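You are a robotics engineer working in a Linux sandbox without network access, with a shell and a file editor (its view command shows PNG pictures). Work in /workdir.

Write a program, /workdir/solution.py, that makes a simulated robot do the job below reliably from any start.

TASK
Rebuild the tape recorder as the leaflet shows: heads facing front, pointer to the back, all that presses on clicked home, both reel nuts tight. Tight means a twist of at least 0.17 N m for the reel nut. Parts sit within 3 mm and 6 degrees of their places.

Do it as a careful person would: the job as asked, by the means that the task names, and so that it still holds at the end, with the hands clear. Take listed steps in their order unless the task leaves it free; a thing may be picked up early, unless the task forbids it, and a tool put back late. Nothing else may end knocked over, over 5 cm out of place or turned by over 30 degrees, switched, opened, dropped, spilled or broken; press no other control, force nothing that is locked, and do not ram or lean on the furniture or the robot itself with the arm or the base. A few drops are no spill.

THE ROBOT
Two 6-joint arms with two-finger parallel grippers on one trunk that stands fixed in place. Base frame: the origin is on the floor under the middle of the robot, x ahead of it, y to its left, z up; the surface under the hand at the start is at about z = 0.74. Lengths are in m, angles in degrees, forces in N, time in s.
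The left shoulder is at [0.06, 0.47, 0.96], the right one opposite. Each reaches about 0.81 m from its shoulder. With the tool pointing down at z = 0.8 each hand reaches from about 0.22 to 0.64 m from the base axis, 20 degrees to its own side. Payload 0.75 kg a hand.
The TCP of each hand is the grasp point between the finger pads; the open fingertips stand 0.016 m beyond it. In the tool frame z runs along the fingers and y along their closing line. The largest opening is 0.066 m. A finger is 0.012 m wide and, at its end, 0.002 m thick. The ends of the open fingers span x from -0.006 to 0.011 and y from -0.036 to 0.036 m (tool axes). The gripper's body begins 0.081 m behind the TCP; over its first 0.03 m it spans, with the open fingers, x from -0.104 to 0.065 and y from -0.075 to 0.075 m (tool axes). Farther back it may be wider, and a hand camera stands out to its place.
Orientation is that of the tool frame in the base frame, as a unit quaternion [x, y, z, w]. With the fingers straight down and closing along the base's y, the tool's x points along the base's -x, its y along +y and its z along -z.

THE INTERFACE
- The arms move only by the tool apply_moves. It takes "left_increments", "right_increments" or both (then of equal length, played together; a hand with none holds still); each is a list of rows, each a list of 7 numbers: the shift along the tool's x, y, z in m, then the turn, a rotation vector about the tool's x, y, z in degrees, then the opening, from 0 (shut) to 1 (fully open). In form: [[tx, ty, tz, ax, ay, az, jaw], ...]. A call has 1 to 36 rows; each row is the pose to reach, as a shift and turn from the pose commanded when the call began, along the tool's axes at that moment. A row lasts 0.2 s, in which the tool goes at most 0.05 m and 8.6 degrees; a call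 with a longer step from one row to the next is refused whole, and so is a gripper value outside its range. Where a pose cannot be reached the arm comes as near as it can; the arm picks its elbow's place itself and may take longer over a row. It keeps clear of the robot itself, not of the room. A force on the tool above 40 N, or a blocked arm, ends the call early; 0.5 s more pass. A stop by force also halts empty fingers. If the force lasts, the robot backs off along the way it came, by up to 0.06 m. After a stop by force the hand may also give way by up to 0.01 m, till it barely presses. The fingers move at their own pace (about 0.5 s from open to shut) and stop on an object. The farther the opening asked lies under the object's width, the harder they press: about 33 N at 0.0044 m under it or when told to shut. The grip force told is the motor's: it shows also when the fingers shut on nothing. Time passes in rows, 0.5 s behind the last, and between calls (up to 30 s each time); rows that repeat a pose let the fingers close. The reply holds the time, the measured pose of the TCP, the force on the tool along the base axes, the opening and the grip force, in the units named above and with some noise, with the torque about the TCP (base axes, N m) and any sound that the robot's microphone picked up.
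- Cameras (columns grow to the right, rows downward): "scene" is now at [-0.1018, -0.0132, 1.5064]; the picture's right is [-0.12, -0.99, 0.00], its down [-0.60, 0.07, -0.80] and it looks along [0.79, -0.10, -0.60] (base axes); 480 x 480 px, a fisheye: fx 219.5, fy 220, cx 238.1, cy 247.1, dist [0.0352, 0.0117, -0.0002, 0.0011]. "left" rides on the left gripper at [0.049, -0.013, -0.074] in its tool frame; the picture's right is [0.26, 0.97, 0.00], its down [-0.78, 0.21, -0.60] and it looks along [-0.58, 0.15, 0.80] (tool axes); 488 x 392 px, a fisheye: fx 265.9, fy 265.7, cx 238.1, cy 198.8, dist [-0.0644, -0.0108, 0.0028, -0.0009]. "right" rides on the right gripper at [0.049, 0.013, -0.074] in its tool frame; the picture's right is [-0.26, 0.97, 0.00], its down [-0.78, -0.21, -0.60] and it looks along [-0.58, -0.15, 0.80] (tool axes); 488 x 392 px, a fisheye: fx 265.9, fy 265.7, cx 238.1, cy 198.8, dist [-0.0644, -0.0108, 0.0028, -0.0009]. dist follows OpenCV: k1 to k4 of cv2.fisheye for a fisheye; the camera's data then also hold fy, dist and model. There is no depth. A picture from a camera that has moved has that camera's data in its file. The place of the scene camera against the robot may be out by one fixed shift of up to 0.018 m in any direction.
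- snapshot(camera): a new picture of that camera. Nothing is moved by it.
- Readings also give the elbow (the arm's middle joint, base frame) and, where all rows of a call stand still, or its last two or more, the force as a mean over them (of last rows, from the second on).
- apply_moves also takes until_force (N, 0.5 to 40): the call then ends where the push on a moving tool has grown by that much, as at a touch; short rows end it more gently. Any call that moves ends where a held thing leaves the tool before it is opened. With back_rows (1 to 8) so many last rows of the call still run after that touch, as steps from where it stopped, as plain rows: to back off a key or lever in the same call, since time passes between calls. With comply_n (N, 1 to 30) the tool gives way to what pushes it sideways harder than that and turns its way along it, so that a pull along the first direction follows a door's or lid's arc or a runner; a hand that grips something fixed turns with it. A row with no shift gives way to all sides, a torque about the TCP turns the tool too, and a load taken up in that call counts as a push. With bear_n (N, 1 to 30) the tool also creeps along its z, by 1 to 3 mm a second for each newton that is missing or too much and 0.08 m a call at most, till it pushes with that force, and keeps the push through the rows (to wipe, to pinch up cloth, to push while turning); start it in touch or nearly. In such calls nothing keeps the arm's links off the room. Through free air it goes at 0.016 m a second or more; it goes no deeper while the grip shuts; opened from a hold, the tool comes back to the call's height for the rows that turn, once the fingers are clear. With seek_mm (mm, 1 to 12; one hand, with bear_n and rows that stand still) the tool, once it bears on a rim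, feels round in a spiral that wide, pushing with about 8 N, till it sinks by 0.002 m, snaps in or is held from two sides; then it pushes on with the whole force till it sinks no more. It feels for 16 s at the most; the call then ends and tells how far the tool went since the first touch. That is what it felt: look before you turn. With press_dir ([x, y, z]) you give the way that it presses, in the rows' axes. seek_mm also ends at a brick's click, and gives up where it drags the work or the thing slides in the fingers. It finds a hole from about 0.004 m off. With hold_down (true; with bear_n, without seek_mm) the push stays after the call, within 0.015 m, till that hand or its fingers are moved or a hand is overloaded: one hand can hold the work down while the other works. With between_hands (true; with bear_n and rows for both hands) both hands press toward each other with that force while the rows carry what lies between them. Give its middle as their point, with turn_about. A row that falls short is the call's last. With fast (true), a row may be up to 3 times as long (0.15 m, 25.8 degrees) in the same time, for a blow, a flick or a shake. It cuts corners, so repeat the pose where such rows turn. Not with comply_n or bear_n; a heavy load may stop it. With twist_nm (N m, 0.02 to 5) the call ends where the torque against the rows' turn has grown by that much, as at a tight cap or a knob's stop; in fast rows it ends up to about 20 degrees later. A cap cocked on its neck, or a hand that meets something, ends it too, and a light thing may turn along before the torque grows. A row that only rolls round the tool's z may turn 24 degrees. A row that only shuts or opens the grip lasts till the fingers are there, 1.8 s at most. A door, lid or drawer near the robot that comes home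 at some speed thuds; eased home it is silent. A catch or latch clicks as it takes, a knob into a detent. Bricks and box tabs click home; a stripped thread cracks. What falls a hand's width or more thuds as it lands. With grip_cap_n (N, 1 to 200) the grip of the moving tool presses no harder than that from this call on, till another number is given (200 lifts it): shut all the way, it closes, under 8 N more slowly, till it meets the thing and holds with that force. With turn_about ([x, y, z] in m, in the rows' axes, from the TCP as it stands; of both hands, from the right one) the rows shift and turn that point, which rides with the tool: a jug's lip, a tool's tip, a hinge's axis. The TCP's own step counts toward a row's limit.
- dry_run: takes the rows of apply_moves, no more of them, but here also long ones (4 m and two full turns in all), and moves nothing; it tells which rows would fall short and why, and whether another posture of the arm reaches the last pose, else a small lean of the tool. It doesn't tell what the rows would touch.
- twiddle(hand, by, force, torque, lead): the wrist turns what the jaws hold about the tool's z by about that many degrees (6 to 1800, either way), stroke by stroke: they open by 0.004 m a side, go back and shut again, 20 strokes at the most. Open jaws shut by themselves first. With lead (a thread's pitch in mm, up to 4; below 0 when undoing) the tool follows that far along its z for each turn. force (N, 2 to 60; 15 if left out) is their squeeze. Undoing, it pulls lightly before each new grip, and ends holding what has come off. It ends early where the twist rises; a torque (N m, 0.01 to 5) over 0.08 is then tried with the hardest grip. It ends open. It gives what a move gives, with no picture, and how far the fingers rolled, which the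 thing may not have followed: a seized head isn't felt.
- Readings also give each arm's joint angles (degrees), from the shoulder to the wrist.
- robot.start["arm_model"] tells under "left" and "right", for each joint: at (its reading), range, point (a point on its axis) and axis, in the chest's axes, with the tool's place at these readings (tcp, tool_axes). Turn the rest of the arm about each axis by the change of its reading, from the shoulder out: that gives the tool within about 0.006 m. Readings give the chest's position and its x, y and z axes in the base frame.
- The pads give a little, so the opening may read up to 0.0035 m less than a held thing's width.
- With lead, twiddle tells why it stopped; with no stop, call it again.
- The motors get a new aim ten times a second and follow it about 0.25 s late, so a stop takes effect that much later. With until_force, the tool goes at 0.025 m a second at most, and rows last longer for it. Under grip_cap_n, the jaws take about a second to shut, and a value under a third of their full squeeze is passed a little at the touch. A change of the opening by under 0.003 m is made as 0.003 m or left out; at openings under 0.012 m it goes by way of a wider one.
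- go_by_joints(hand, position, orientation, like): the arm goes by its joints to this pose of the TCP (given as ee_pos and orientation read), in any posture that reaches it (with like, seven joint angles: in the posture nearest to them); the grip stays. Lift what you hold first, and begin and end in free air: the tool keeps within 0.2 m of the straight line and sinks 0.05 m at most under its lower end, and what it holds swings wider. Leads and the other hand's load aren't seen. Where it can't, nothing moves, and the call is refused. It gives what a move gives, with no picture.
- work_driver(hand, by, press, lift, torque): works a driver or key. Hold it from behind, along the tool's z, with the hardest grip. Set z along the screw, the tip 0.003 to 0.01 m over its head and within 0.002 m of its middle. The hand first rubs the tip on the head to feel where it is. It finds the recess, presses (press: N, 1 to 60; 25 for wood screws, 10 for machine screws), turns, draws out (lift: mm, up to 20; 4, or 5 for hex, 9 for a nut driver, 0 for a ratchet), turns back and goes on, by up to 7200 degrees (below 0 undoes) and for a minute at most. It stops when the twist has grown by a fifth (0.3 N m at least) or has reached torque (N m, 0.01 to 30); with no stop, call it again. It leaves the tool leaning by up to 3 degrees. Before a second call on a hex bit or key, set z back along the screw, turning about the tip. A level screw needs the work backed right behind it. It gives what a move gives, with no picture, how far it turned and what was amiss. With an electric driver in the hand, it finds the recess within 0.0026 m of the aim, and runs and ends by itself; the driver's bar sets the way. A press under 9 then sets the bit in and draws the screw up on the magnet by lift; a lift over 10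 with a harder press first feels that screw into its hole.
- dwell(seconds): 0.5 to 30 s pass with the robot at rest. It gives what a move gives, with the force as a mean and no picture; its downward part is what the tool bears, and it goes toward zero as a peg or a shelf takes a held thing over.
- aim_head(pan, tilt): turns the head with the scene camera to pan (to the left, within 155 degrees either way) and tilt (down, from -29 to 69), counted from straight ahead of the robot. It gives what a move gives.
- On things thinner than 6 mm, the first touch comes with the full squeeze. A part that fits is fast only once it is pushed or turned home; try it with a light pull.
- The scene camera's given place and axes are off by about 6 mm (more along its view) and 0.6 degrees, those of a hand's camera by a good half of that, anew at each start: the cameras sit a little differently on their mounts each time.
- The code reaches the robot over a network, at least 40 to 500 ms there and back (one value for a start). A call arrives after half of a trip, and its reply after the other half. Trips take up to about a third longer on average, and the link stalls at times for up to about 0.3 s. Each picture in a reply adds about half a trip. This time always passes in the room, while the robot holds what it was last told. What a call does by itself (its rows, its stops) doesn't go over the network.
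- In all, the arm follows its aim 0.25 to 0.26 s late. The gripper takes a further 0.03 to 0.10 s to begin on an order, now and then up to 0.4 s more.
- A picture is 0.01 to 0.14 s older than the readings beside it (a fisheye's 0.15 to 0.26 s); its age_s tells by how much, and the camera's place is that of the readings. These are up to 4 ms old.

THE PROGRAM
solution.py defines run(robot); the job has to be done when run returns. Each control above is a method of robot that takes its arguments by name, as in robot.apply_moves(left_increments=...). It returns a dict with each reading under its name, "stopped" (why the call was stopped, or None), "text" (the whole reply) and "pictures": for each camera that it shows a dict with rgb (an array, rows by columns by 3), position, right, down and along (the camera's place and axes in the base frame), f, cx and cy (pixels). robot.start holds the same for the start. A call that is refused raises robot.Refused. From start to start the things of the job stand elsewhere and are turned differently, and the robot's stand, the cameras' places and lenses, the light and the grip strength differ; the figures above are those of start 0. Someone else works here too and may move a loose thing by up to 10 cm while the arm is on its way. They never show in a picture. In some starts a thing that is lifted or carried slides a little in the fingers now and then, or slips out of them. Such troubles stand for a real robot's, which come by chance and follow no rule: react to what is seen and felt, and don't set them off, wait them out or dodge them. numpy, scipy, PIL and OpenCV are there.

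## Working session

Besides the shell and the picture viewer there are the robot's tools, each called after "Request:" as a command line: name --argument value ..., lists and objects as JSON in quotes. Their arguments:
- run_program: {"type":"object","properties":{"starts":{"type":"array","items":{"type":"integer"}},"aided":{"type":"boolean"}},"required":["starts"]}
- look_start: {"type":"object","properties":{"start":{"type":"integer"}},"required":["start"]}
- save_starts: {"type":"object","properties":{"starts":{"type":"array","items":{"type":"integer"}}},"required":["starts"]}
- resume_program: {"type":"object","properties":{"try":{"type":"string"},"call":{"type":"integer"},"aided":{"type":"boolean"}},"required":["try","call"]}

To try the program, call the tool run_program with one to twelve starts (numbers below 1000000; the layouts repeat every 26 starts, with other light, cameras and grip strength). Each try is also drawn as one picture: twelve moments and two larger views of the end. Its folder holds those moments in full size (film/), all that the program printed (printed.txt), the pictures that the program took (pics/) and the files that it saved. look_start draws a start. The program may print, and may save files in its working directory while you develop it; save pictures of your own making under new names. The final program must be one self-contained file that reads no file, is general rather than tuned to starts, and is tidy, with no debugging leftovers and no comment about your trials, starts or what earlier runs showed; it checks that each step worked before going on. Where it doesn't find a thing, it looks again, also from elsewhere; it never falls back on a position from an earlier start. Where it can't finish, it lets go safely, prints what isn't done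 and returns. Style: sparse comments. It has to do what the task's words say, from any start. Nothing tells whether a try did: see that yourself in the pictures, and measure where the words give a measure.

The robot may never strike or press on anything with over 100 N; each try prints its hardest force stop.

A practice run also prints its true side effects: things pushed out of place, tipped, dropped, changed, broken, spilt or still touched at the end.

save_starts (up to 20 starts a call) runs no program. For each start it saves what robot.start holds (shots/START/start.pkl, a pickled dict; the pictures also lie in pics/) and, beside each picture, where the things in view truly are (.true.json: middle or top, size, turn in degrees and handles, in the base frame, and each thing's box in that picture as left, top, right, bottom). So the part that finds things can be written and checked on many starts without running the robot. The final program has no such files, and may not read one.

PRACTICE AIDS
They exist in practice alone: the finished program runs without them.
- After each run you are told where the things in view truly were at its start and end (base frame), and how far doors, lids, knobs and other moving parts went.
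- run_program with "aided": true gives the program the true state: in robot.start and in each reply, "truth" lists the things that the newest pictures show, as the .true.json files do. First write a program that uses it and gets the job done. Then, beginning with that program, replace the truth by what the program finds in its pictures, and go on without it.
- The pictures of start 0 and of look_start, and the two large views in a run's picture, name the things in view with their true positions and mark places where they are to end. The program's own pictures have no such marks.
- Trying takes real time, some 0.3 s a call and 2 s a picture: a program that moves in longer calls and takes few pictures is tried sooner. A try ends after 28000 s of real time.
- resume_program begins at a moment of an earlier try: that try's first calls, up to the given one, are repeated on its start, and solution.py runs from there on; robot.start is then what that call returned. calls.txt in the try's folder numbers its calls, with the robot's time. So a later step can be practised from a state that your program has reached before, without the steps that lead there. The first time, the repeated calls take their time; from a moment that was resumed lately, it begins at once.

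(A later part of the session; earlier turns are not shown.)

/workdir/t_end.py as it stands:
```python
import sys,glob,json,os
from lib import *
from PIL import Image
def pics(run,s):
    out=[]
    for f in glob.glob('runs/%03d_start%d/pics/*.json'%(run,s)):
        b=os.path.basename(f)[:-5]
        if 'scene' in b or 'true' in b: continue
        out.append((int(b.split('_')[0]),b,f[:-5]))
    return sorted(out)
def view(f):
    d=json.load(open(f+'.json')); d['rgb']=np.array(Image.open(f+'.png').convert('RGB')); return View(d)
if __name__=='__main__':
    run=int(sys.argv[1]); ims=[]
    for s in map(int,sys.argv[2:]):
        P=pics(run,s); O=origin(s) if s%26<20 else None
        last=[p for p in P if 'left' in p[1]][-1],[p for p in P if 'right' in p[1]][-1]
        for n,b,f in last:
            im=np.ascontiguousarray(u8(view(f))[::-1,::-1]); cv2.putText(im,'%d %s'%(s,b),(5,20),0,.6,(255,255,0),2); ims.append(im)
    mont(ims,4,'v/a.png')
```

```bash
cd /workdir && ./final.sh | grep -v "UNDEFINED top" ; cp solution.py final_v2.py; rm -rf src_v2; cp -r src src_v2; diff final_v1.py final_v2.py | grep '^>' | cut -c1-150; grep -n -E "DEV|tell|pickle|open\(|truth|STAT" solution.py | head
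```

```text
2330 lines; longest 145 18
> def fit_camera(view, guess, spread, known, others, reach, least=20):
>             return H - stiffness, edges.support() / max(edges.weight.sum(), least)
>     near = (True, 24, 20) if unsure > 8 else (False, int(np.clip(3 * unsure, 7, 24)), 20)
>     # A far search without the mat's help goes astray unless the picture shows many edges.
>     for rough, reach, least in (near, (False, 24, 400), (True, 24, 20)):
>         if rough:
>         gained, support = fit_camera(view, guess, spread, [] if rough else list(landmarks), list(others), reach, least)
>     def __init__(self, view, others, upset=()):
>         self.view, self.eye, self.upset = view, view.T[:3, 3], upset
> def rests(kind, p, level, upset):
>     """The ways in which a part may rest near p, each with the play of its tilt in degrees; more if it may have fallen."""
>     if upset and RADII[kind] > 0.025:
>         faces = spins[::2] + [about_y(np.pi)] * (kind == 'platform')
>         found += [(turn(about_z(h * DEG)[:, 1] * a * DEG) @ R, 8) for h in range(0, 360, 45) for a in (25, 45, 65) for R in faces]
>         for way, (R, play) in enumerate(rests(kind, seed, level, kind in sight.upset)):
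> def examine(sights, p, kinds, expected):
>     for part in expected:
>         if sights and within(part, p):
>             T = resting(part.kind, part.T[:3, :3], FLOOR.height(part.middle, 0) / MM, part.middle, Z)
>             options.append((*weigh(sights, part.kind, T, 0.5), part.kind))
> def find_parts(sights, wanted, known, hints, admits, expected=()):
>         options = examine(best_sights(sights, p), p, kinds, expected)
> def plan_move(cell, part, seats, whim, cramped=False):
>     """The next pick and place toward one of the seats: arm, grasp, release, width, whether it ends seated, finger gap."""
>     arms, relief, cleared, kind, T = cell.arms, cell.relief(), cell.relief(part), part.kind, part.T
>     goal = np.array([handling(arm, there, grips, widths, cleared, DROP_GAP) for arm in arms]) + 2 * extra
>         frames, first = layovers(kind, free_spots(kind, relief, cell.between), relief)
>     return plan_move(cell, part, seats, whim, True)
> HARD_GRASP = 4.5
> def grasp_cost(arms, kind, T, relief):
>     grips, widths, extra = grips_of(kind, False)
>     return min((handling(arm, frames, grips, widths, relief, PICK_GAP) + extra).min() for arm in arms)
> def stranded(arms, part, others):
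>     """Whether a part lies so far behind the deck that the fingers will hardly get at it, or not after a slight push."""
>     if p[0] < BACK * MM or abs(p[1]) > 0.26:
>         return False
>     steps = STEPS[:[step[0] for step in STEPS].index(part.kind) + 1]
>     relief = Relief(others + [(BULKS[kind], seat) for kind, seats, _, _ in steps for seat in seats])
>     return any(grasp_cost(arms, part.kind, T, relief) > HARD_GRASP for T in (part.T, pushed))
>         self.last_seen, self.letdowns, self.blind_spots, self.upset = {}, [], [], set()
>     def take_stock(self, views, hints=(), reach=np.inf, expected=()):
>         sights = [Sight(view, self.fixtures(), self.upset) for view in views]
>         found = find_parts(sights, self.wanted, kept, hints, admits, expected)
>                 # Glare may hide the cover's colour; its outline is then tried where it should be.
>                 self.take_stock(views, [p], 0.13, [part] if part.kind == 'cover' and part.level else [])
>         if not here:
>             self.letdowns.append(p)
>             self.blind_spots += [view.T[:3, 3] for view in views]
>         if gap(above, arm.tool)[2] > 0.008:
>             raise Trouble('the %s hand is held up on its way down' % arm.name)
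>         # A part that touches the mat's edge would jam against it if it were lifted straight up.
>         heading, distance = outward(part.middle)
>         clear = shifted(arm.tool, about_z(heading) @ [0.006, 0, 0.016])
>         rubs = 0 < distance < RADII[part.kind] + 0.004 and arm.reaches(clear)
>         arm.go(clear if rubs else shifted(arm.tool, Z * 0.016), 0.006, free=False, rest=0)
>         return np.linalg.norm(hold.offset(frame)[:2]) < (0.0026 if entry < SHORT else 0.007)
>                 arm, grasp, release, width, final, slack = plan_move(self, part, seats, whim)
>                 self.upset.add(kind)
>         arm, grasp, release, width, _, slack = plan_move(self, cover, seats, whim)
>             parts = [part for part in self.loose if part.kind != 'cover' and stranded(self.arms, part, self.surroundings(part))]
>                 self.upset.add('cover')
493:        """The tool in the base frame, as the motors tell it."""
1765:            # Only a look at its ends tells which way a cap lies.
2008:        """Take a part that has found its post down to its seat; tells whether it is far enough on to be let go."""
```

Request:
run_program --starts '[391,392,395,398,399,400,401,403,405,406,409,410]'

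```text
start 391: the program ran to its end; ended at 1835 s after 806 calls; force stops 0; side effects: none; picture: runs/025_start391/film.png
truly, at the start (base frame, m): guide roller middle [0.608, -0.214, 0.758], turned -19.0 degrees; guide roller middle [0.418, -0.202, 0.758], turned 85.0 degrees; rubber pinch roller middle [0.268, -0.194, 0.753], turned 154.0 degrees; reel platform middle [0.552, 0.179, 0.757], turned -90.0 degrees; reel platform middle [0.373, -0.366, 0.757], turned -55.0 degrees; red tape reel middle [0.542, 0.293, 0.765], turned -110.0 degrees; empty silver reel middle [0.543, -0.343, 0.765], turned -70.0 degrees; black erase head middle [0.422, 0.265, 0.766], turned -90.0 degrees; red record head middle [0.422, 0.227, 0.766], turned -90.0 degrees; blue play head middle [0.397, 0.307, 0.759], turned 25.0 degrees; head cover middle [0.287, 0.219, 0.758], turned -88.0 degrees; roller cap middle [0.33, 0.003, 0.756], turned -62.0 degrees; roller cap middle [0.278, -0.253, 0.756], turned 12.0 degrees; roller cap middle [0.281, -0.073, 0.756], turned -29.0 degrees; speed knob middle [0.253, 0.094, 0.751], turned 50.0 degrees; reel nut middle [0.332, -0.245, 0.758], turned -90.0 degrees
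truly, at the end (base frame, m): guide roller middle [0.448, 0.091, 0.838], turned -15.0 degrees; guide roller middle [0.448, -0.14, 0.838], turned 49.0 degrees; rubber pinch roller middle [0.41, -0.104, 0.838], turned 128.0 degrees; reel platform middle [0.53, 0.044, 0.827], turned -101.0 degrees; reel platform middle [0.53, -0.092, 0.827], turned -157.0 degrees; red tape reel middle [0.53, 0.044, 0.838], turned -27.0 degrees; empty silver reel middle [0.53, -0.093, 0.838], turned -178.0 degrees; head cover middle [0.426, -0.016, 0.845], turned 90.0 degrees; roller cap middle [0.448, 0.092, 0.851], turned -109.0 degrees; roller cap middle [0.448, -0.14, 0.851], turned 10.0 degrees; roller cap middle [0.41, -0.104, 0.851], turned -35.0 degrees; speed knob middle [0.392, 0.088, 0.831], turned -90.0 degrees; reel nut middle [0.53, 0.044, 0.851], turned 118.0 degrees; reel nut middle [0.53, -0.092, 0.851], turned -23.0 degrees
Fitted: black head.
Fitted: red head.
Fitted: blue head.
Fitted: cover.
Fitted: pinch roller.
Fitted: guide roller.
Fitted: guide roller.
Fitted: cap.
Fitted: cap.
Fitted: cap.
Fitted: knob.
Fitted: platform.
Fitted: platform.
Fitted: red reel.
Fitted: silver reel.
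Fitted: nut.
Fitted: nut.
The recorder is rebuilt.

start 392: the program ran to its end; ended at 1950 s after 970 calls; force stops 0; side effects: none; picture: runs/025_start392/film.png
truly, at the start (base frame, m): guide roller middle [0.373, -0.125, 0.758], turned 89.0 degrees; guide roller middle [0.375, -0.308, 0.758], turned -63.0 degrees; rubber pinch roller middle [0.319, -0.187, 0.754], turned 98.0 degrees; reel platform middle [0.653, 0.237, 0.757], turned -86.0 degrees; reel platform middle [0.706, -0.148, 0.746], turned 137.0 degrees; red tape reel middle [0.593, 0.343, 0.765], turned -110.0 degrees; empty silver reel middle [0.593, -0.293, 0.765], turned -70.0 degrees; black erase head middle [0.472, 0.315, 0.766], turned -90.0 degrees; red record head middle [0.472, 0.277, 0.766], turned -90.0 degrees; head cover middle [0.374, 0.147, 0.758], turned 87.0 degrees; roller cap middle [0.318, 0.022, 0.747], turned 81.0 degrees; roller cap middle [0.303, -0.122, 0.745], turned 77.0 degrees; roller cap middle [0.492, -0.332, 0.756], turned 25.0 degrees; speed knob middle [0.31, 0.268, 0.751], turned -99.0 degrees; reel nut middle [0.4, -0.184, 0.758], turned 97.0 degrees; reel nut middle [0.398, -0.252, 0.758], turned -94.0 degrees
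truly, at the end (base frame, m): guide roller middle [0.498, 0.141, 0.838], turned 5.0 degrees; reel platform middle [0.58, 0.093, 0.827], turned -108.0 degrees; reel platform middle [0.579, -0.043, 0.827], turned -171.0 degrees; red tape reel middle [0.58, 0.094, 0.838], turned -42.0 degrees; empty silver reel middle [0.58, -0.043, 0.838], turned -84.0 degrees; head cover middle [0.476, 0.033, 0.845], turned 90.0 degrees; roller cap middle [0.498, 0.141, 0.851], turned 154.0 degrees; reel nut middle [0.58, 0.093, 0.851], turned 49.0 degrees; reel nut middle [0.58, -0.043, 0.851], turned 68.0 degrees
Fitted: black head.
Fitted: red head.
Fitted: blue head.
Fitted: cover.
Fitted: pinch roller.
Fitted: guide roller.
Fitted: guide roller.
Fitted: cap.
Fitted: cap.
Fitted: cap.
Fitted: knob.
Fitted: platform.
Fitted: platform.
Fitted: red reel.
Fitted: silver reel.
Fitted: nut.
Fitted: nut.
The recorder is rebuilt.

start 395: the program ran to its end; ended at 1786 s after 897 calls; force stops 0; side effects: none; picture: runs/025_start395/film.png
truly, at the start (base frame, m): guide roller middle [0.307, -0.059, 0.747], turned 20.0 degrees; guide roller middle [0.344, -0.425, 0.758], turned 34.0 degrees; rubber pinch roller middle [0.315, -0.175, 0.752], turned 113.0 degrees; reel platform middle [0.626, 0.117, 0.757], turned 171.0 degrees; red tape reel middle [0.593, 0.243, 0.765], turned -110.0 degrees; empty silver reel middle [0.593, -0.393, 0.765], turned -70.0 degrees; black erase head middle [0.472, 0.215, 0.766], turned -90.0 degrees; red record head middle [0.472, 0.177, 0.766], turned -90.0 degrees; blue play head middle [0.472, 0.253, 0.766], turned -90.0 degrees; head cover middle [0.37, 0.262, 0.758], turned -98.0 degrees; roller cap middle [0.357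, -0.041, 0.756], turned 46.0 degrees; roller cap middle [0.383, -0.079, 0.756], turned 130.0 degrees; roller cap middle [0.492, -0.385, 0.756], turned -70.0 degrees; speed knob middle [0.376, 0.079, 0.76], turned 137.0 degrees; reel nut middle [0.369, -0.284, 0.758], turned -70.0 degrees; reel nut middle [0.382, -0.357, 0.758], turned -90.0 degrees
truly, at the end (base frame, m): guide roller middle [0.498, -0.191, 0.838], turned 25.0 degrees; rubber pinch roller middle [0.46, -0.155, 0.838], turned 86.0 degrees; reel platform middle [0.58, -0.006, 0.827], turned -167.0 degrees; reel platform middle [0.58, -0.143, 0.827], turned 165.0 degrees; red tape reel middle [0.58, -0.006, 0.838], turned -67.0 degrees; empty silver reel middle [0.58, -0.143, 0.838], turned -130.0 degrees; head cover middle [0.476, -0.067, 0.845], turned 90.0 degrees; roller cap middle [0.498, -0.191, 0.851], turned 11.0 degrees; roller cap middle [0.46, -0.155, 0.851], turned -38.0 degrees; speed knob middle [0.442, 0.037, 0.831], turned -90.0 degrees; reel nut middle [0.58, -0.007, 0.851], turned 65.0 degrees
Fitted: black head.
Fitted: red head.
Fitted: blue head.
Fitted: cover.
Fitted: pinch roller.
Fitted: guide roller.
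Fitted: guide roller.
Fitted: cap.
Fitted: cap.
Fitted: cap.
Fitted: knob.
Fitted: platform.
Fitted: platform.
Fitted: red reel.
Fitted: silver reel.
Fitted: nut.
Fitted: nut.
The recorder is rebuilt.

start 398: the program ran to its end; ended at 2136 s after 1029 calls; force stops 0; side effects: none; picture: runs/025_start398/film.png
truly, at the start (base frame, m): guide roller middle [0.262, 0.108, 0.747], turned 117.0 degrees; guide roller middle [0.439, -0.081, 0.758], turned 3.0 degrees; rubber pinch roller middle [0.267, -0.098, 0.753], turned -40.0 degrees; reel platform middle [0.314, 0.255, 0.757], turned 3.0 degrees; reel platform middle [0.607, -0.088, 0.757], turned -3.0 degrees; red tape reel middle [0.542, 0.443, 0.765], turned -110.0 degrees; empty silver reel middle [0.543, -0.193, 0.765], turned -70.0 degrees; black erase head middle [0.422, 0.415, 0.766], turned -90.0 degrees; red record head middle [0.422, 0.377, 0.766], turned -90.0 degrees; blue play head middle [0.422, 0.453, 0.766], turned -90.0 degrees; head cover middle [0.355, 0.466, 0.758], turned -105.0 degrees; roller cap middle [0.289, -0.026, 0.756], turned -56.0 degrees; roller cap middle [0.344, -0.189, 0.756], turned 52.0 degrees; speed knob middle [0.265, 0.392, 0.754], turned -16.0 degrees; reel nut middle [0.315, -0.076, 0.758], turned -57.0 degrees; reel nut middle [0.314, -0.147, 0.758], turned 114.0 degrees
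truly, at the end (base frame, m): guide roller middle [0.448, 0.009, 0.838], turned -4.0 degrees; reel platform middle [0.529, 0.193, 0.827], turned -2.0 degrees; reel platform middle [0.53, 0.057, 0.827], turned 18.0 degrees; red tape reel middle [0.53, 0.193, 0.838], turned -90.0 degrees; empty silver reel middle [0.53, 0.057, 0.838], turned 37.0 degrees; head cover middle [0.426, 0.133, 0.845], turned 90.0 degrees; reel nut middle [0.53, 0.057, 0.851], turned -54.0 degrees; reel nut middle [0.53, 0.193, 0.851], turned 62.0 degrees; tape recorder deck middle [0.478, 0.125, 0.803], turned -90.0 degrees; teal job board middle [0.447, 0.125, 0.753], turned -90.0 degrees
Fitted: black head.
Fitted: red head.
Fitted: blue head.
Fitted: cover.
Fitted: pinch roller.
Fitted: guide roller.
Fitted: guide roller.
Fitted: cap.
Fitted: cap.
Fitted: cap.
Fitted: knob.
Fitted: platform.
Fitted: platform.
Fitted: red reel.
Fitted: silver reel.
Fitted: nut.
Fitted: nut.
The recorder is rebuilt.

start 399: the program ran to its end; ended at 1988 s after 901 calls; force stops 0; side effects: none; picture: runs/025_start399/film.png
truly, at the start (base frame, m): guide roller middle [0.389, -0.116, 0.758], turned 110.0 degrees; guide roller middle [0.66, -0.098, 0.758], turned -22.0 degrees; rubber pinch roller middle [0.351, -0.02, 0.758], turned -154.0 degrees; reel platform middle [0.323, 0.18, 0.756], turned -114.0 degrees; reel platform middle [0.602, -0.129, 0.757], turned -90.0 degrees; red tape reel middle [0.593, 0.393, 0.765], turned -110.0 degrees; empty silver reel middle [0.593, -0.243, 0.765], turned -70.0 degrees; black erase head middle [0.472, 0.365, 0.766], turned -90.0 degrees; red record head middle [0.472, 0.327, 0.766], turned -90.0 degrees; head cover middle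 [0.353, 0.397, 0.758], turned 77.0 degrees; roller cap middle [0.306, 0.019, 0.745], turned -125.0 degrees; roller cap middle [0.365, 0.115, 0.756], turned -80.0 degrees; roller cap middle [0.469, -0.278, 0.756], turned -59.0 degrees; speed knob middle [0.691, 0.225, 0.749], turned 176.0 degrees; reel nut middle [0.371, -0.162, 0.758], turned 120.0 degrees; reel nut middle [0.382, -0.207, 0.758], turned -90.0 degrees
truly, at the end (base frame, m): guide roller middle [0.497, 0.191, 0.838], turned -76.0 degrees; reel platform middle [0.58, 0.143, 0.827], turned 90.0 degrees; reel platform middle [0.58, 0.007, 0.827], turned -114.0 degrees; red tape reel middle [0.579, 0.143, 0.838], turned 156.0 degrees; empty silver reel middle [0.58, 0.007, 0.838], turned 4.0 degrees; head cover middle [0.475, 0.083, 0.845], turned 90.0 degrees; roller cap middle [0.497, 0.191, 0.851], turned -26.0 degrees; reel nut middle [0.579, 0.143, 0.851], turned 80.0 degrees
Fitted: black head.
Fitted: red head.
Fitted: blue head.
Fitted: cover.
Fitted: pinch roller.
Fitted: guide roller.
Fitted: guide roller.
Fitted: cap.
Fitted: cap.
Fitted: cap.
Fitted: knob.
Fitted: platform.
Fitted: platform.
Fitted: red reel.
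Fitted: silver reel.
Fitted: nut.
Fitted: nut.
The recorder is rebuilt.

start 400: the program ran to its end; ended at 2008 s after 1031 calls; force stops 0; side effects: none; picture: runs/025_start400/film.png
truly, at the start (base frame, m): guide roller middle [0.514, -0.387, 0.747], turned -109.0 degrees; guide roller middle [0.384, 0.001, 0.758], turned 65.0 degrees; reel platform middle [0.635, 0.231, 0.757], turned 93.0 degrees; reel platform middle [0.602, -0.179, 0.757], turned -90.0 degrees; red tape reel middle [0.593, 0.343, 0.765], turned -110.0 degrees; empty silver reel middle [0.593, -0.293, 0.765], turned -70.0 degrees; black erase head middle [0.472, 0.315, 0.766], turned -90.0 degrees; red record head middle [0.472, 0.277, 0.766], turned -90.0 degrees; head cover middle [0.373, 0.31, 0.758], turned -126.0 degrees; roller cap middle [0.499, -0.342, 0.756], turned -43.0 degrees; roller cap middle [0.301, -0.021, 0.745], turned 44.0 degrees; roller cap middle [0.548, -0.205, 0.756], turned -84.0 degrees; reel nut middle [0.382, -0.195, 0.758], turned -90.0 degrees; reel nut middle [0.382, -0.257, 0.758], turned -90.0 degrees; tape recorder deck middle [0.527, 0.025, 0.803], turned -90.0 degrees; teal job board middle [0.497, 0.025, 0.753], turned -90.0 degrees
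truly, at the end (base frame, m): guide roller middle [0.497, 0.141, 0.838], turned 33.0 degrees; reel platform middle [0.579, 0.093, 0.827], turned 94.0 degrees; reel platform middle [0.579, -0.043, 0.827], turned -92.0 degrees; red tape reel middle [0.58, 0.093, 0.838], turned -82.0 degrees; empty silver reel middle [0.579, -0.043, 0.838], turned -87.0 degrees; head cover middle [0.475, 0.033, 0.845], turned -90.0 degrees; roller cap middle [0.497, 0.141, 0.851], turned 68.0 degrees; speed knob middle [0.441, 0.137, 0.831], turned -91.0 degrees; reel nut middle [0.579, 0.093, 0.851], turned -163.0 degrees
Fitted: black head.
Fitted: red head.
Fitted: blue head.
Fitted: cover.
Fitted: pinch roller.
Fitted: guide roller.
Fitted: guide roller.
Fitted: cap.
Fitted: cap.
Fitted: cap.
Fitted: knob.
Fitted: platform.
Fitted: platform.
Fitted: red reel.
Fitted: silver reel.
Fitted: nut.
Fitted: nut.
The recorder is rebuilt.

start 401: the program ran to its end; ended at 2760 s after 1277 calls; force stops 0; side effects: none; picture: runs/025_start401/film.png
truly, at the start (base frame, m): guide roller middle [0.474, -0.187, 0.758], turned 129.0 degrees; guide roller middle [0.341, -0.174, 0.758], turned 94.0 degrees; rubber pinch roller middle [0.695, -0.14, 0.747], turned -43.0 degrees; reel platform middle [0.346, 0.224, 0.757], turned -14.0 degrees; reel platform middle [0.346, 0.03, 0.757], turned -148.0 degrees; red tape reel middle [0.592, 0.393, 0.765], turned -110.0 degrees; empty silver reel middle [0.593, -0.243, 0.765], turned -70.0 degrees; black erase head middle [0.446, 0.365, 0.759], turned -131.0 degrees; red record head middle [0.454, 0.306, 0.759], turned -133.0 degrees; blue play head middle [0.452, 0.431, 0.759], turned 30.0 degrees; head cover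 middle [0.406, 0.43, 0.758], turned -93.0 degrees; roller cap middle [0.44, -0.311, 0.756], turned 145.0 degrees; roller cap middle [0.677, -0.356, 0.745], turned -93.0 degrees; roller cap middle [0.407, -0.168, 0.756], turned -45.0 degrees; speed knob middle [0.493, 0.449, 0.76], turned 100.0 degrees; reel nut middle [0.363, -0.134, 0.758], turned 58.0 degrees
truly, at the end (base frame, m): guide roller middle [0.498, -0.041, 0.838], turned -34.0 degrees; rubber pinch roller middle [0.46, -0.005, 0.838], turned -62.0 degrees; reel platform middle [0.58, 0.143, 0.827], turned 109.0 degrees; reel platform middle [0.58, 0.007, 0.827], turned 151.0 degrees; red tape reel middle [0.581, 0.143, 0.838], turned -114.0 degrees; empty silver reel middle [0.58, 0.007, 0.838], turned 2.0 degrees; head cover middle [0.476, 0.083, 0.845], turned 90.0 degrees; roller cap middle [0.498, -0.041, 0.851], turned -123.0 degrees; speed knob middle [0.442, 0.187, 0.831], turned -89.0 degrees; reel nut middle [0.58, 0.143, 0.851], turned 0.0 degrees; reel nut middle [0.58, 0.007, 0.851], turned 112.0 degrees
Trying again: the fingers did not get round the black head.
Trying again: the fingers did not get round the black head.
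Trying again: the fingers did not get round the black head.
Trying again: the fingers did not get round the black head.
Trying again: the fingers did not get round the black head.
Fitted: black head.
Trying again: the right hand cannot reach its goal.
Fitted: red head.
Fitted: blue head.
Fitted: cover.
Fitted: pinch roller.
Fitted: guide roller.
Fitted: guide roller.
Fitted: cap.
Fitted: cap.
Fitted: cap.
Fitted: knob.
Fitted: platform.
Fitted: platform.
Fitted: red reel.
Fitted: silver reel.
Fitted: nut.
Fitted: nut.
The recorder is rebuilt.

start 403: the program ran to its end; ended at 1861 s after 967 calls; force stops 0; side effects: none; picture: runs/025_start403/film.png
truly, at the start (base frame, m): guide roller middle [0.465, -0.14, 0.758], turned 33.0 degrees; guide roller middle [0.309, 0.005, 0.75], turned -89.0 degrees; rubber pinch roller middle [0.694, -0.129, 0.747], turned 170.0 degrees; reel platform middle [0.355, 0.133, 0.757], turned 81.0 degrees; reel platform middle [0.584, -0.125, 0.757], turned -144.0 degrees; red tape reel middle [0.593, 0.393, 0.765], turned -110.0 degrees; empty silver reel middle [0.593, -0.243, 0.765], turned -70.0 degrees; black erase head middle [0.472, 0.365, 0.766], turned -90.0 degrees; red record head middle [0.445, 0.326, 0.759], turned -68.0 degrees; blue play head middle [0.472, 0.403, 0.766], turned -90.0 degrees; head cover middle [0.368, 0.421, 0.758], turned -27.0 degrees; roller cap middle [0.389, 0.186, 0.756], turned -97.0 degrees; roller cap middle [0.318, -0.049, 0.745], turned 27.0 degrees; roller cap middle [0.454, -0.277, 0.756], turned -52.0 degrees; speed knob middle [0.356, 0.258, 0.76], turned 32.0 degrees; reel nut middle [0.382, -0.145, 0.758], turned -90.0 degrees
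truly, at the end (base frame, m): guide roller middle [0.497, -0.041, 0.838], turned 39.0 degrees; guide roller middle [0.498, 0.191, 0.838], turned -90.0 degrees; rubber pinch roller middle [0.459, -0.005, 0.838], turned 144.0 degrees; reel platform middle [0.58, 0.143, 0.827], turned -38.0 degrees; reel platform middle [0.579, 0.007, 0.827], turned 179.0 degrees; red tape reel middle [0.58, 0.143, 0.838], turned -118.0 degrees; empty silver reel middle [0.58, 0.007, 0.838], turned -119.0 degrees; head cover middle [0.475, 0.083, 0.845], turned 90.0 degrees; roller cap middle [0.497, 0.191, 0.851], turned -123.0 degrees; roller cap middle [0.497, -0.041, 0.851], turned -99.0 degrees; reel nut middle [0.579, 0.143, 0.851], turned -88.0 degrees; reel nut middle [0.579, 0.007, 0.851], turned -9.0 degrees
Fitted: black head.
Fitted: red head.
Fitted: blue head.
Fitted: cover.
Fitted: pinch roller.
Fitted: guide roller.
Fitted: guide roller.
Fitted: cap.
Fitted: cap.
Fitted: cap.
Fitted: knob.
Fitted: platform.
Fitted: platform.
Fitted: red reel.
Fitted: silver reel.
Fitted: nut.
Fitted: nut.
The recorder is rebuilt.

start 405: the program ran to its end; ended at 1689 s after 815 calls; force stops 0; side effects: none; picture: runs/025_start405/film.png
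truly, at the start (base frame, m): guide roller middle [0.33, -0.202, 0.758], turned 67.0 degrees; guide roller middle [0.637, -0.284, 0.747], turned 36.0 degrees; rubber pinch roller middle [0.396, -0.243, 0.758], turned 109.0 degrees; reel platform middle [0.303, 0.143, 0.757], turned -17.0 degrees; reel platform middle [0.603, -0.222, 0.757], turned -63.0 degrees; red tape reel middle [0.542, 0.293, 0.765], turned -110.0 degrees; empty silver reel middle [0.543, -0.343, 0.765], turned -70.0 degrees; black erase head middle [0.422, 0.265, 0.766], turned -90.0 degrees; red record head middle [0.422, 0.227, 0.766], turned -90.0 degrees; blue play head middle [0.422, 0.303, 0.766], turned -90.0 degrees; head cover middle [0.325, 0.296, 0.758], turned -20.0 degrees; roller cap middle [0.289, -0.108, 0.756], turned 1.0 degrees; roller cap middle [0.299, -0.01, 0.756], turned -53.0 degrees; roller cap middle [0.341, -0.378, 0.756], turned -100.0 degrees; reel nut middle [0.332, -0.245, 0.758], turned -90.0 degrees; reel nut middle [0.313, -0.295, 0.758], turned 153.0 degrees
truly, at the end (base frame, m): guide roller middle [0.447, 0.091, 0.838], turned 121.0 degrees; rubber pinch roller middle [0.41, -0.105, 0.838], turned 138.0 degrees; reel platform middle [0.53, 0.043, 0.827], turned -97.0 degrees; reel platform middle [0.53, -0.092, 0.827], turned -90.0 degrees; red tape reel middle [0.53, 0.044, 0.838], turned -70.0 degrees; empty silver reel middle [0.529, -0.092, 0.838], turned 7.0 degrees; head cover middle [0.426, -0.017, 0.845], turned -90.0 degrees; roller cap middle [0.41, -0.105, 0.851], turned -5.0 degrees; roller cap middle [0.448, 0.091, 0.851], turned 146.0 degrees; speed knob middle [0.392, 0.087, 0.831], turned -90.0 degrees; reel nut middle [0.53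, -0.093, 0.851], turned -72.0 degrees; reel nut middle [0.53, 0.043, 0.851], turned -27.0 degrees
Fitted: black head.
Fitted: red head.
Fitted: blue head.
Fitted: cover.
Fitted: pinch roller.
Fitted: guide roller.
Fitted: guide roller.
Fitted: cap.
Fitted: cap.
Fitted: cap.
Fitted: knob.
Fitted: platform.
Fitted: platform.
Fitted: red reel.
Fitted: silver reel.
Fitted: nut.
Fitted: nut.
The recorder is rebuilt.

start 406: the program ran to its end; ended at 1651 s after 839 calls; force stops 0; side effects: none; picture: runs/025_start406/film.png
truly, at the start (base frame, m): guide roller middle [0.365, -0.208, 0.758], turned -71.0 degrees; guide roller middle [0.319, -0.292, 0.758], turned 61.0 degrees; rubber pinch roller middle [0.645, -0.18, 0.747], turned -154.0 degrees; reel platform middle [0.65, 0.291, 0.746], turned -91.0 degrees; reel platform middle [0.288, -0.058, 0.757], turned -75.0 degrees; red tape reel middle [0.543, 0.393, 0.765], turned -110.0 degrees; empty silver reel middle [0.543, -0.243, 0.765], turned -70.0 degrees; black erase head middle [0.422, 0.365, 0.766], turned -90.0 degrees; red record head middle [0.422, 0.327, 0.766], turned -90.0 degrees; blue play head middle [0.422, 0.403, 0.766], turned -90.0 degrees; head cover middle [0.339, 0.434, 0.758], turned 101.0 degrees; roller cap middle [0.268, -0.137, 0.745], turned -158.0 degrees; roller cap middle [0.367, -0.268, 0.756], turned -91.0 degrees; roller cap middle [0.429, -0.26, 0.756], turned -132.0 degrees; speed knob middle [0.449, 0.458, 0.76], turned -103.0 degrees; reel nut middle [0.332, -0.145, 0.758], turned -90.0 degrees
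truly, at the end (base frame, m): guide roller middle [0.447, -0.041, 0.838], turned -77.0 degrees; guide roller middle [0.447, 0.191, 0.838], turned -17.0 degrees; reel platform middle [0.529, 0.143, 0.827], turned -107.0 degrees; reel platform middle [0.529, 0.007, 0.827], turned 36.0 degrees; red tape reel middle [0.53, 0.143, 0.838], turned -135.0 degrees; empty silver reel middle [0.53, 0.008, 0.838], turned 2.0 degrees; head cover middle [0.425, 0.083, 0.845], turned 90.0 degrees; roller cap middle [0.447, 0.191, 0.851], turned 178.0 degrees; roller cap middle [0.447, -0.041, 0.851], turned -79.0 degrees; speed knob middle [0.391, 0.187, 0.831], turned -90.0 degrees; reel nut middle [0.529, 0.143, 0.851], turned -39.0 degrees; reel nut middle [0.529, 0.007, 0.851], turned 154.0 degrees; tape recorder deck middle [0.477, 0.075, 0.803], turned -90.0 degrees; teal job board middle [0.447, 0.075, 0.753], turned -90.0 degrees
Fitted: black head.
Fitted: red head.
Fitted: blue head.
Fitted: cover.
Trying again: the pinch roller is not where it was.
Fitted: pinch roller.
Fitted: guide roller.
Fitted: guide roller.
Fitted: cap.
Fitted: cap.
Fitted: cap.
Fitted: knob.
Fitted: platform.
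Fitted: platform.
Fitted: red reel.
Fitted: silver reel.
Fitted: nut.
Fitted: nut.
The recorder is rebuilt.

start 409: the program ran to its end; ended at 1471 s after 770 calls; force stops 0; side effects: none; picture: runs/025_start409/film.png
truly, at the start (base frame, m): guide roller middle [0.305, -0.089, 0.758], turned -103.0 degrees; guide roller middle [0.298, -0.236, 0.758], turned 94.0 degrees; rubber pinch roller middle [0.324, -0.352, 0.758], turned -4.0 degrees; reel platform middle [0.552, 0.179, 0.757], turned -90.0 degrees; reel platform middle [0.307, -0.45, 0.746], turned -176.0 degrees; red tape reel middle [0.542, 0.293, 0.765], turned -110.0 degrees; empty silver reel middle [0.543, -0.343, 0.765], turned -70.0 degrees; black erase head middle [0.422, 0.265, 0.766], turned -90.0 degrees; red record head middle [0.422, 0.227, 0.766], turned -90.0 degrees; blue play head middle [0.451, 0.307, 0.759], turned -79.0 degrees; head cover middle [0.339, 0.16, 0.758], turned -8.0 degrees; roller cap middle [0.645, -0.333, 0.745], turned 87.0 degrees; roller cap middle [0.42, -0.28, 0.756], turned -154.0 degrees; speed knob middle [0.324, 0.058, 0.76], turned -133.0 degrees; reel nut middle [0.332, -0.245, 0.758], turned -90.0 degrees; reel nut middle [0.332, -0.307, 0.758], turned -90.0 degrees
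truly, at the end (base frame, m): guide roller middle [0.448, 0.091, 0.838], turned 17.0 degrees; rubber pinch roller middle [0.41, -0.105, 0.838], turned 99.0 degrees; reel platform middle [0.53, 0.043, 0.827], turned -86.0 degrees; reel platform middle [0.53, -0.092, 0.827], turned -39.0 degrees; red tape reel middle [0.53, 0.043, 0.838], turned 169.0 degrees; empty silver reel middle [0.529, -0.092, 0.838], turned 4.0 degrees; blue play head middle [0.425, -0.046, 0.834], turned -91.0 degrees; head cover middle [0.426, -0.017, 0.845], turned -90.0 degrees; roller cap middle [0.448, 0.091, 0.851], turned 170.0 degrees; roller cap middle [0.41, -0.105, 0.851], turned -135.0 degrees; speed knob middle [0.392, 0.087, 0.831], turned -93.0 degrees; reel nut middle [0.53, -0.093, 0.851], turned -69.0 degrees; reel nut middle [0.53, 0.043, 0.851], turned 59.0 degrees
Fitted: black head.
Fitted: red head.
Fitted: blue head.
Fitted: cover.
Fitted: pinch roller.
Fitted: guide roller.
Fitted: guide roller.
Fitted: cap.
Fitted: cap.
Fitted: cap.
Fitted: knob.
Fitted: platform.
Fitted: platform.
Fitted: red reel.
Fitted: silver reel.
Fitted: nut.
Fitted: nut.
The recorder is rebuilt.

start 410: the program ran to its end; ended at 1871 s after 858 calls; force stops 0; side effects: none; picture: runs/025_start410/film.png
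truly, at the start (base frame, m): guide roller middle [0.317, -0.471, 0.758], turned -44.0 degrees; guide roller middle [0.299, -0.209, 0.758], turned 107.0 degrees; rubber pinch roller middle [0.286, -0.362, 0.758], turned -175.0 degrees; reel platform middle [0.552, 0.079, 0.757], turned -90.0 degrees; red tape reel middle [0.543, 0.193, 0.765], turned -110.0 degrees; empty silver reel middle [0.543, -0.443, 0.765], turned -70.0 degrees; black erase head middle [0.422, 0.165, 0.766], turned -90.0 degrees; red record head middle [0.422, 0.127, 0.766], turned -90.0 degrees; blue play head middle [0.422, 0.203, 0.766], turned -90.0 degrees; head cover middle [0.364, 0.279, 0.757], turned 82.0 degrees; roller cap middle [0.417, -0.501, 0.756], turned -9.0 degrees; roller cap middle [0.68, -0.295, 0.745], turned -115.0 degrees; roller cap middle [0.511, -0.31, 0.756], turned 24.0 degrees; speed knob middle [0.644, 0.068, 0.749], turned 25.0 degrees; reel nut middle [0.332, -0.345, 0.758], turned -90.0 degrees; reel nut middle [0.332, -0.407, 0.758], turned -90.0 degrees
truly, at the end (base frame, m): guide roller middle [0.448, -0.24, 0.838], turned 87.0 degrees; rubber pinch roller middle [0.41, -0.204, 0.838], turned 61.0 degrees; reel platform middle [0.531, -0.056, 0.827], turned -83.0 degrees; reel platform middle [0.53, -0.193, 0.827], turned -70.0 degrees; red tape reel middle [0.531, -0.056, 0.838], turned -68.0 degrees; empty silver reel middle [0.531, -0.192, 0.838], turned -60.0 degrees; head cover middle [0.426, -0.116, 0.845], turned -90.0 degrees; roller cap middle [0.448, -0.24, 0.851], turned 28.0 degrees; roller cap middle [0.41, -0.204, 0.851], turned -23.0 degrees; speed knob middle [0.392, -0.012, 0.831], turned -90.0 degrees; reel nut middle [0.53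, -0.192, 0.851], turned -113.0 degrees; tape recorder deck middle [0.478, -0.124, 0.803], turned -90.0 degrees; teal job board middle [0.448, -0.124, 0.753], turned -90.0 degrees
Trying again: the part slipped out of the fingers.
Fitted: black head.
Fitted: red head.
Fitted: blue head.
Fitted: cover.
Fitted: pinch roller.
Fitted: guide roller.
Fitted: guide roller.
Fitted: cap.
Fitted: cap.
Fitted: cap.
Fitted: knob.
Fitted: platform.
Fitted: platform.
Fitted: red reel.
Fitted: silver reel.
Fitted: nut.
Fitted: nut.
The recorder is rebuilt.
```

```bash
cd /workdir; cmp solution.py final_v2.py; cat t_ver.py; ls runs/025_start392 runs/025_start392/film | head -40
```

```text
"""python t_ver.py RUN start:x:y ...  -> measured end poses + crops v/ver_K.png"""
import sys
from t_end import *
from multiprocessing import Pool
SEATS=[(k,T) for k,seats,_,_ in STEPS for T in seats]
SEATS=[(k,shifted(T,-Z*THREAD) if k=='nut' else T) for k,T in SEATS]
def told(name):
    s=1 if 'left' in name else -1
    u,_,vt=np.linalg.svd(np.c_[[.26*s,.97,0],[-.78,.21*s,-.6],[-.58,.15*s,.8]])
    return pose([.049,-.013*s,-.074],u@vt)
def one(a):
    run,arg=a; s,x,y=arg.split(':'); s=int(s); O=np.array([float(x),float(y),.7513])
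    P=pics(run,s); cams=[json.load(open(f+'.json')) for n,b,f in P]; cache={}
    def located(i):
        if i not in cache:
            v=view(P[i][2]); v.T=shifted(v.T,-O); g=v.T.copy(); cache[i]=None
            late=i/len(P)>.76
            marks=[(LANDMARKS[k],T) for k,T in SEATS if k in LANDMARKS and late]
            v.riders=[(s,inv(told(P[i][1]))@T) for s,T in fingers(.034 if late else .066)]
            best=.36
            for d in [None]+([(0,0,0),(4,0,0),(-4,0,0),(0,4,0),(0,-4,0),(0,0,4),(0,0,-4)] if late else []):
                v.T=g.copy()
                if d is None: rough_camera(v)
                else: v.T=nudged(g,np.r_[0,0,0,np.array(d)*DEG])
                _,sup=fit_camera(v,g,np.linalg.inv(spring(12,4)),marks,[],30)
                if sup>best: best,keep=sup,v.T.copy()
                if sup>.6: break
            if best>.36: v.T=keep; cache[i]=v
        return cache[i]
    def near(p,lo,hi):
        out=[]
        for i,c in enumerate(cams):
            d=p+O-c['position']
            if lo<=i/len(P)<=hi and np.linalg.norm(d)<.24 and angle(d,np.array(c['along']))<42*DEG: out.append(i)
        return out[::-1]
    ims=[];lines=[]
    for j,(k,T) in enumerate(SEATS):
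        if k not in HEADS+('cap','knob','nut','guide roller','pinch roller'): continue
        p=apply(T,MIDDLES[k]); best=None
        others=[(BENCH,np.eye(4))]+[(BULKS[a],B) for a,B in SEATS if B is not T and (k not in HEADS or a in HEADS)]
        for i in near(p,0,.5 if k in HEADS else 1)[:40 if k in HEADS else 3 if k=='nut' else 25]:
            v=located(i)
            if v is None: continue
            F,share=track(v,k,T,spring(1.2,(1.5,1.5,.02 if k in ROUND and k!='knob' else 3)),others)
            if best is None or share>best[0]: best=share,F,v,i
            if share>.62: break
        if best is None: lines.append('%s none'%k); ims.append(np.zeros((150,150,3),np.uint8)); continue
        share,F,v,i=best; d=gap(T,F)/U6
        lines.append('%s %.2f dz%.1f xy%.1f r%.0f'%(k[:5],share,d[2],np.hypot(*d[:2]),np.linalg.norm(d[3:])))
        im=crop(v,p,.026,150,gamma=.8)[0].copy(); cv2.putText(im,'%d %s %d'%(s,k[:5],P[i][0]),(2,12),0,.4,(0,255,0),1); ims.append(im)
    return s,lines,ims
if __name__=='__main__':
    run=int(sys.argv[1]); allims=[]
    with Pool(2) as Q:
        for s,lines,ims in Q.imap(one,[(run,a) for a in sys.argv[2:]]):
            print(s,' | '.join(lines),flush=True); allims+=ims
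    for k in range(0,len(allims),72): mont(allims[k:k+72],12,'v/ver_%d.png'%(k//72))
runs/025_start392:
calls.txt
film
film.png
pics
printed.txt
solution.py

runs/025_start392/film:
00_0s.png
01_39s.png
02_122s.png
03_234s.png
04_339s.png
05_478s.png
06_667s.png
07_915s.png
08_1188s.png
09_1463s.png
10_1713s.png
11_1950s.png
```

```bash
cd /workdir && timeout 570 python -u t_ver.py 25 391:.4765:-.025 392:.5265:.025 395:.5265:-.075 398:.4765:.125 399:.5265:.075 400:.5265:.025 401:.5265:.075 403:.5265:.075 405:.4765:-.025 406:.4765:.075 409:.4765:-.025 410:.4765:-.125
```

```text
391 black 0.65 dz-0.3 xy0.6 r1 | red h 0.74 dz-0.0 xy0.4 r1 | blue  0.77 dz-0.1 xy0.3 r1 | pinch 0.70 dz0.8 xy0.7 r1 | guide 0.67 dz0.3 xy0.4 r0 | guide 0.65 dz0.5 xy0.3 r0 | cap 0.75 dz0.4 xy0.4 r1 | cap 0.71 dz1.0 xy0.4 r1 | cap 0.80 dz0.9 xy0.2 r1 | knob 0.34 dz1.3 xy0.4 r0 | nut 0.63 dz0.6 xy1.6 r1 | nut 0.71 dz0.1 xy0.7 r1
392 black 0.69 dz0.6 xy0.9 r2 | red h 0.81 dz0.8 xy0.9 r2 | blue  0.77 dz0.5 xy1.0 r1 | pinch 0.77 dz3.6 xy2.1 r3 | guide 0.66 dz0.0 xy0.1 r1 | guide 0.73 dz0.4 xy0.4 r0 | cap 0.77 dz0.1 xy0.5 r1 | cap 0.67 dz0.7 xy0.3 r1 | cap 0.63 dz3.7 xy2.0 r0 | knob 0.60 dz0.1 xy0.3 r2 | nut 0.60 dz0.7 xy0.9 r3 | nut 0.80 dz0.6 xy1.8 r1
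395 black 0.76 dz0.3 xy0.5 r1 | red h 0.81 dz0.3 xy0.4 r1 | blue  0.77 dz0.7 xy0.6 r2 | pinch 0.92 dz-0.2 xy0.7 r0 | guide 0.72 dz0.5 xy0.3 r0 | guide 0.79 dz0.0 xy0.3 r0 | cap 0.82 dz0.5 xy0.3 r1 | cap 0.63 dz0.2 xy0.4 r1 | cap 0.65 dz-0.0 xy0.2 r0 | knob 0.60 dz0.1 xy0.2 r2 | nut 0.79 dz0.1 xy0.9 r1 | nut 0.72 dz0.4 xy0.8 r1
398 black 0.82 dz0.4 xy0.5 r2 | red h 0.82 dz0.5 xy0.1 r1 | blue  0.74 dz0.7 xy0.4 r1 | pinch 0.82 dz-0.3 xy5.1 r2 | guide 0.71 dz0.6 xy0.5 r0 | guide 0.67 dz0.1 xy0.3 r0 | cap 0.64 dz0.2 xy0.3 r0 | cap 0.73 dz0.5 xy0.8 r0 | cap 0.94 dz0.3 xy1.0 r0 | knob 0.68 dz0.2 xy0.1 r1 | nut 0.68 dz1.3 xy0.6 r1 | nut 0.67 dz0.7 xy1.9 r1
399 black 0.74 dz-0.1 xy0.2 r1 | red h 0.84 dz0.4 xy0.6 r1 | blue  0.70 dz1.2 xy0.6 r1 | pinch 0.87 dz0.4 xy0.8 r1 | guide 0.72 dz0.6 xy0.1 r0 | guide 0.68 dz0.4 xy0.5 r1 | cap 0.77 dz2.0 xy2.5 r1 | cap 0.65 dz0.0 xy0.9 r1 | cap 0.71 dz0.2 xy0.4 r1 | knob 0.62 dz1.4 xy1.5 r1 | nut 0.59 dz0.7 xy1.3 r1 | nut 0.81 dz0.5 xy1.8 r0
400 black 0.76 dz0.8 xy0.7 r1 | red h 0.80 dz1.8 xy0.4 r1 | blue  0.73 dz0.2 xy0.4 r1 | pinch 0.87 dz-0.8 xy1.9 r1 | guide 0.66 dz0.1 xy0.2 r1 | guide 0.76 dz0.2 xy0.2 r0 | cap 0.69 dz0.1 xy0.1 r1 | cap 0.67 dz0.8 xy0.4 r1 | cap 0.76 dz0.3 xy0.5 r2 | knob 0.40 dz2.4 xy4.1 r0 | nut 0.62 dz0.7 xy1.0 r2 | nut 0.73 dz0.3 xy1.5 r1
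401 black 0.77 dz0.0 xy0.4 r0 | red h 0.79 dz0.8 xy0.5 r2 | blue  0.53 dz-2.0 xy8.5 r7 | pinch 0.75 dz-1.1 xy1.1 r1 | guide 0.71 dz0.6 xy0.2 r0 | guide 0.70 dz0.4 xy0.6 r1 | cap 0.82 dz0.5 xy0.5 r1 | cap 0.66 dz-0.3 xy0.4 r1 | cap 0.79 dz0.3 xy0.2 r1 | knob 0.31 dz2.0 xy3.5 r2 | nut 0.71 dz-0.4 xy0.2 r1 | nut 0.74 dz0.2 xy1.4 r1
403 black 0.75 dz0.5 xy0.3 r1 | red h 0.72 dz0.6 xy0.2 r1 | blue  0.77 dz1.3 xy0.3 r1 | pinch 0.71 dz0.5 xy0.5 r1 | guide 0.68 dz0.3 xy0.7 r1 | guide 0.66 dz0.4 xy0.4 r1 | cap 0.75 dz2.2 xy2.4 r1 | cap 0.70 dz0.9 xy0.3 r1 | cap 0.85 dz0.9 xy0.3 r1 | knob 0.67 dz0.5 xy0.7 r2 | nut 0.60 dz0.4 xy0.9 r1 | nut 0.73 dz-0.2 xy0.2 r1
405 black 0.72 dz0.1 xy0.7 r1 | red h 0.83 dz1.6 xy0.4 r1 | blue  0.72 dz1.9 xy0.7 r1 | pinch 0.68 dz0.2 xy0.5 r0 | guide 0.66 dz0.6 xy0.2 r0 | guide 0.71 dz0.2 xy0.9 r1 | cap 0.81 dz0.6 xy0.4 r1 | cap 0.71 dz0.9 xy0.3 r1 | cap 0.79 dz0.9 xy0.2 r1 | knob 0.59 dz1.0 xy2.2 r3 | nut 0.63 dz1.0 xy1.6 r1 | nut 0.76 dz0.7 xy1.3 r1
406 black 0.77 dz-0.0 xy0.3 r0 | red h 0.81 dz1.5 xy0.9 r1 | blue  0.81 dz0.4 xy0.6 r1 | pinch 0.71 dz0.4 xy0.4 r1 | guide 0.63 dz2.4 xy4.6 r0 | guide 0.63 dz0.5 xy0.4 r0 | cap 0.63 dz0.7 xy0.5 r1 | cap 0.65 dz0.9 xy0.3 r1 | cap 0.82 dz1.0 xy0.2 r1 | knob 0.26 dz0.8 xy1.9 r4 | nut 0.60 dz0.7 xy0.3 r1 | nut 0.14 dz-0.3 xy0.3 r0
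409 black 0.67 dz-0.5 xy0.2 r1 | red h 0.73 dz-0.0 xy0.4 r1 | blue  0.75 dz-0.0 xy0.8 r2 | pinch 0.69 dz0.6 xy0.6 r1 | guide 0.64 dz0.4 xy0.2 r0 | guide 0.75 dz0.4 xy0.3 r0 | cap 0.76 dz0.7 xy0.2 r2 | cap 0.56 dz0.7 xy0.2 r1 | cap 0.73 dz1.1 xy0.3 r2 | knob 0.61 dz2.1 xy0.6 r1 | nut 0.58 dz0.8 xy1.6 r1 | nut 0.73 dz0.5 xy1.0 r1
410 black 0.93 dz0.2 xy0.8 r1 | red h 0.81 dz0.7 xy0.6 r1 | blue  0.77 dz0.3 xy0.2 r2 | pinch 0.71 dz0.7 xy0.8 r1 | guide 0.65 dz0.4 xy0.3 r0 | guide 0.74 dz0.7 xy0.4 r1 | cap 0.78 dz0.4 xy0.4 r0 | cap 0.69 dz1.3 xy0.3 r1 | cap 0.76 dz1.3 xy0.3 r1 | knob 0.65 dz0.3 xy1.0 r7 | nut 0.80 dz0.9 xy1.8 r1 | nut 0.62 dz0.8 xy1.0 r2
```

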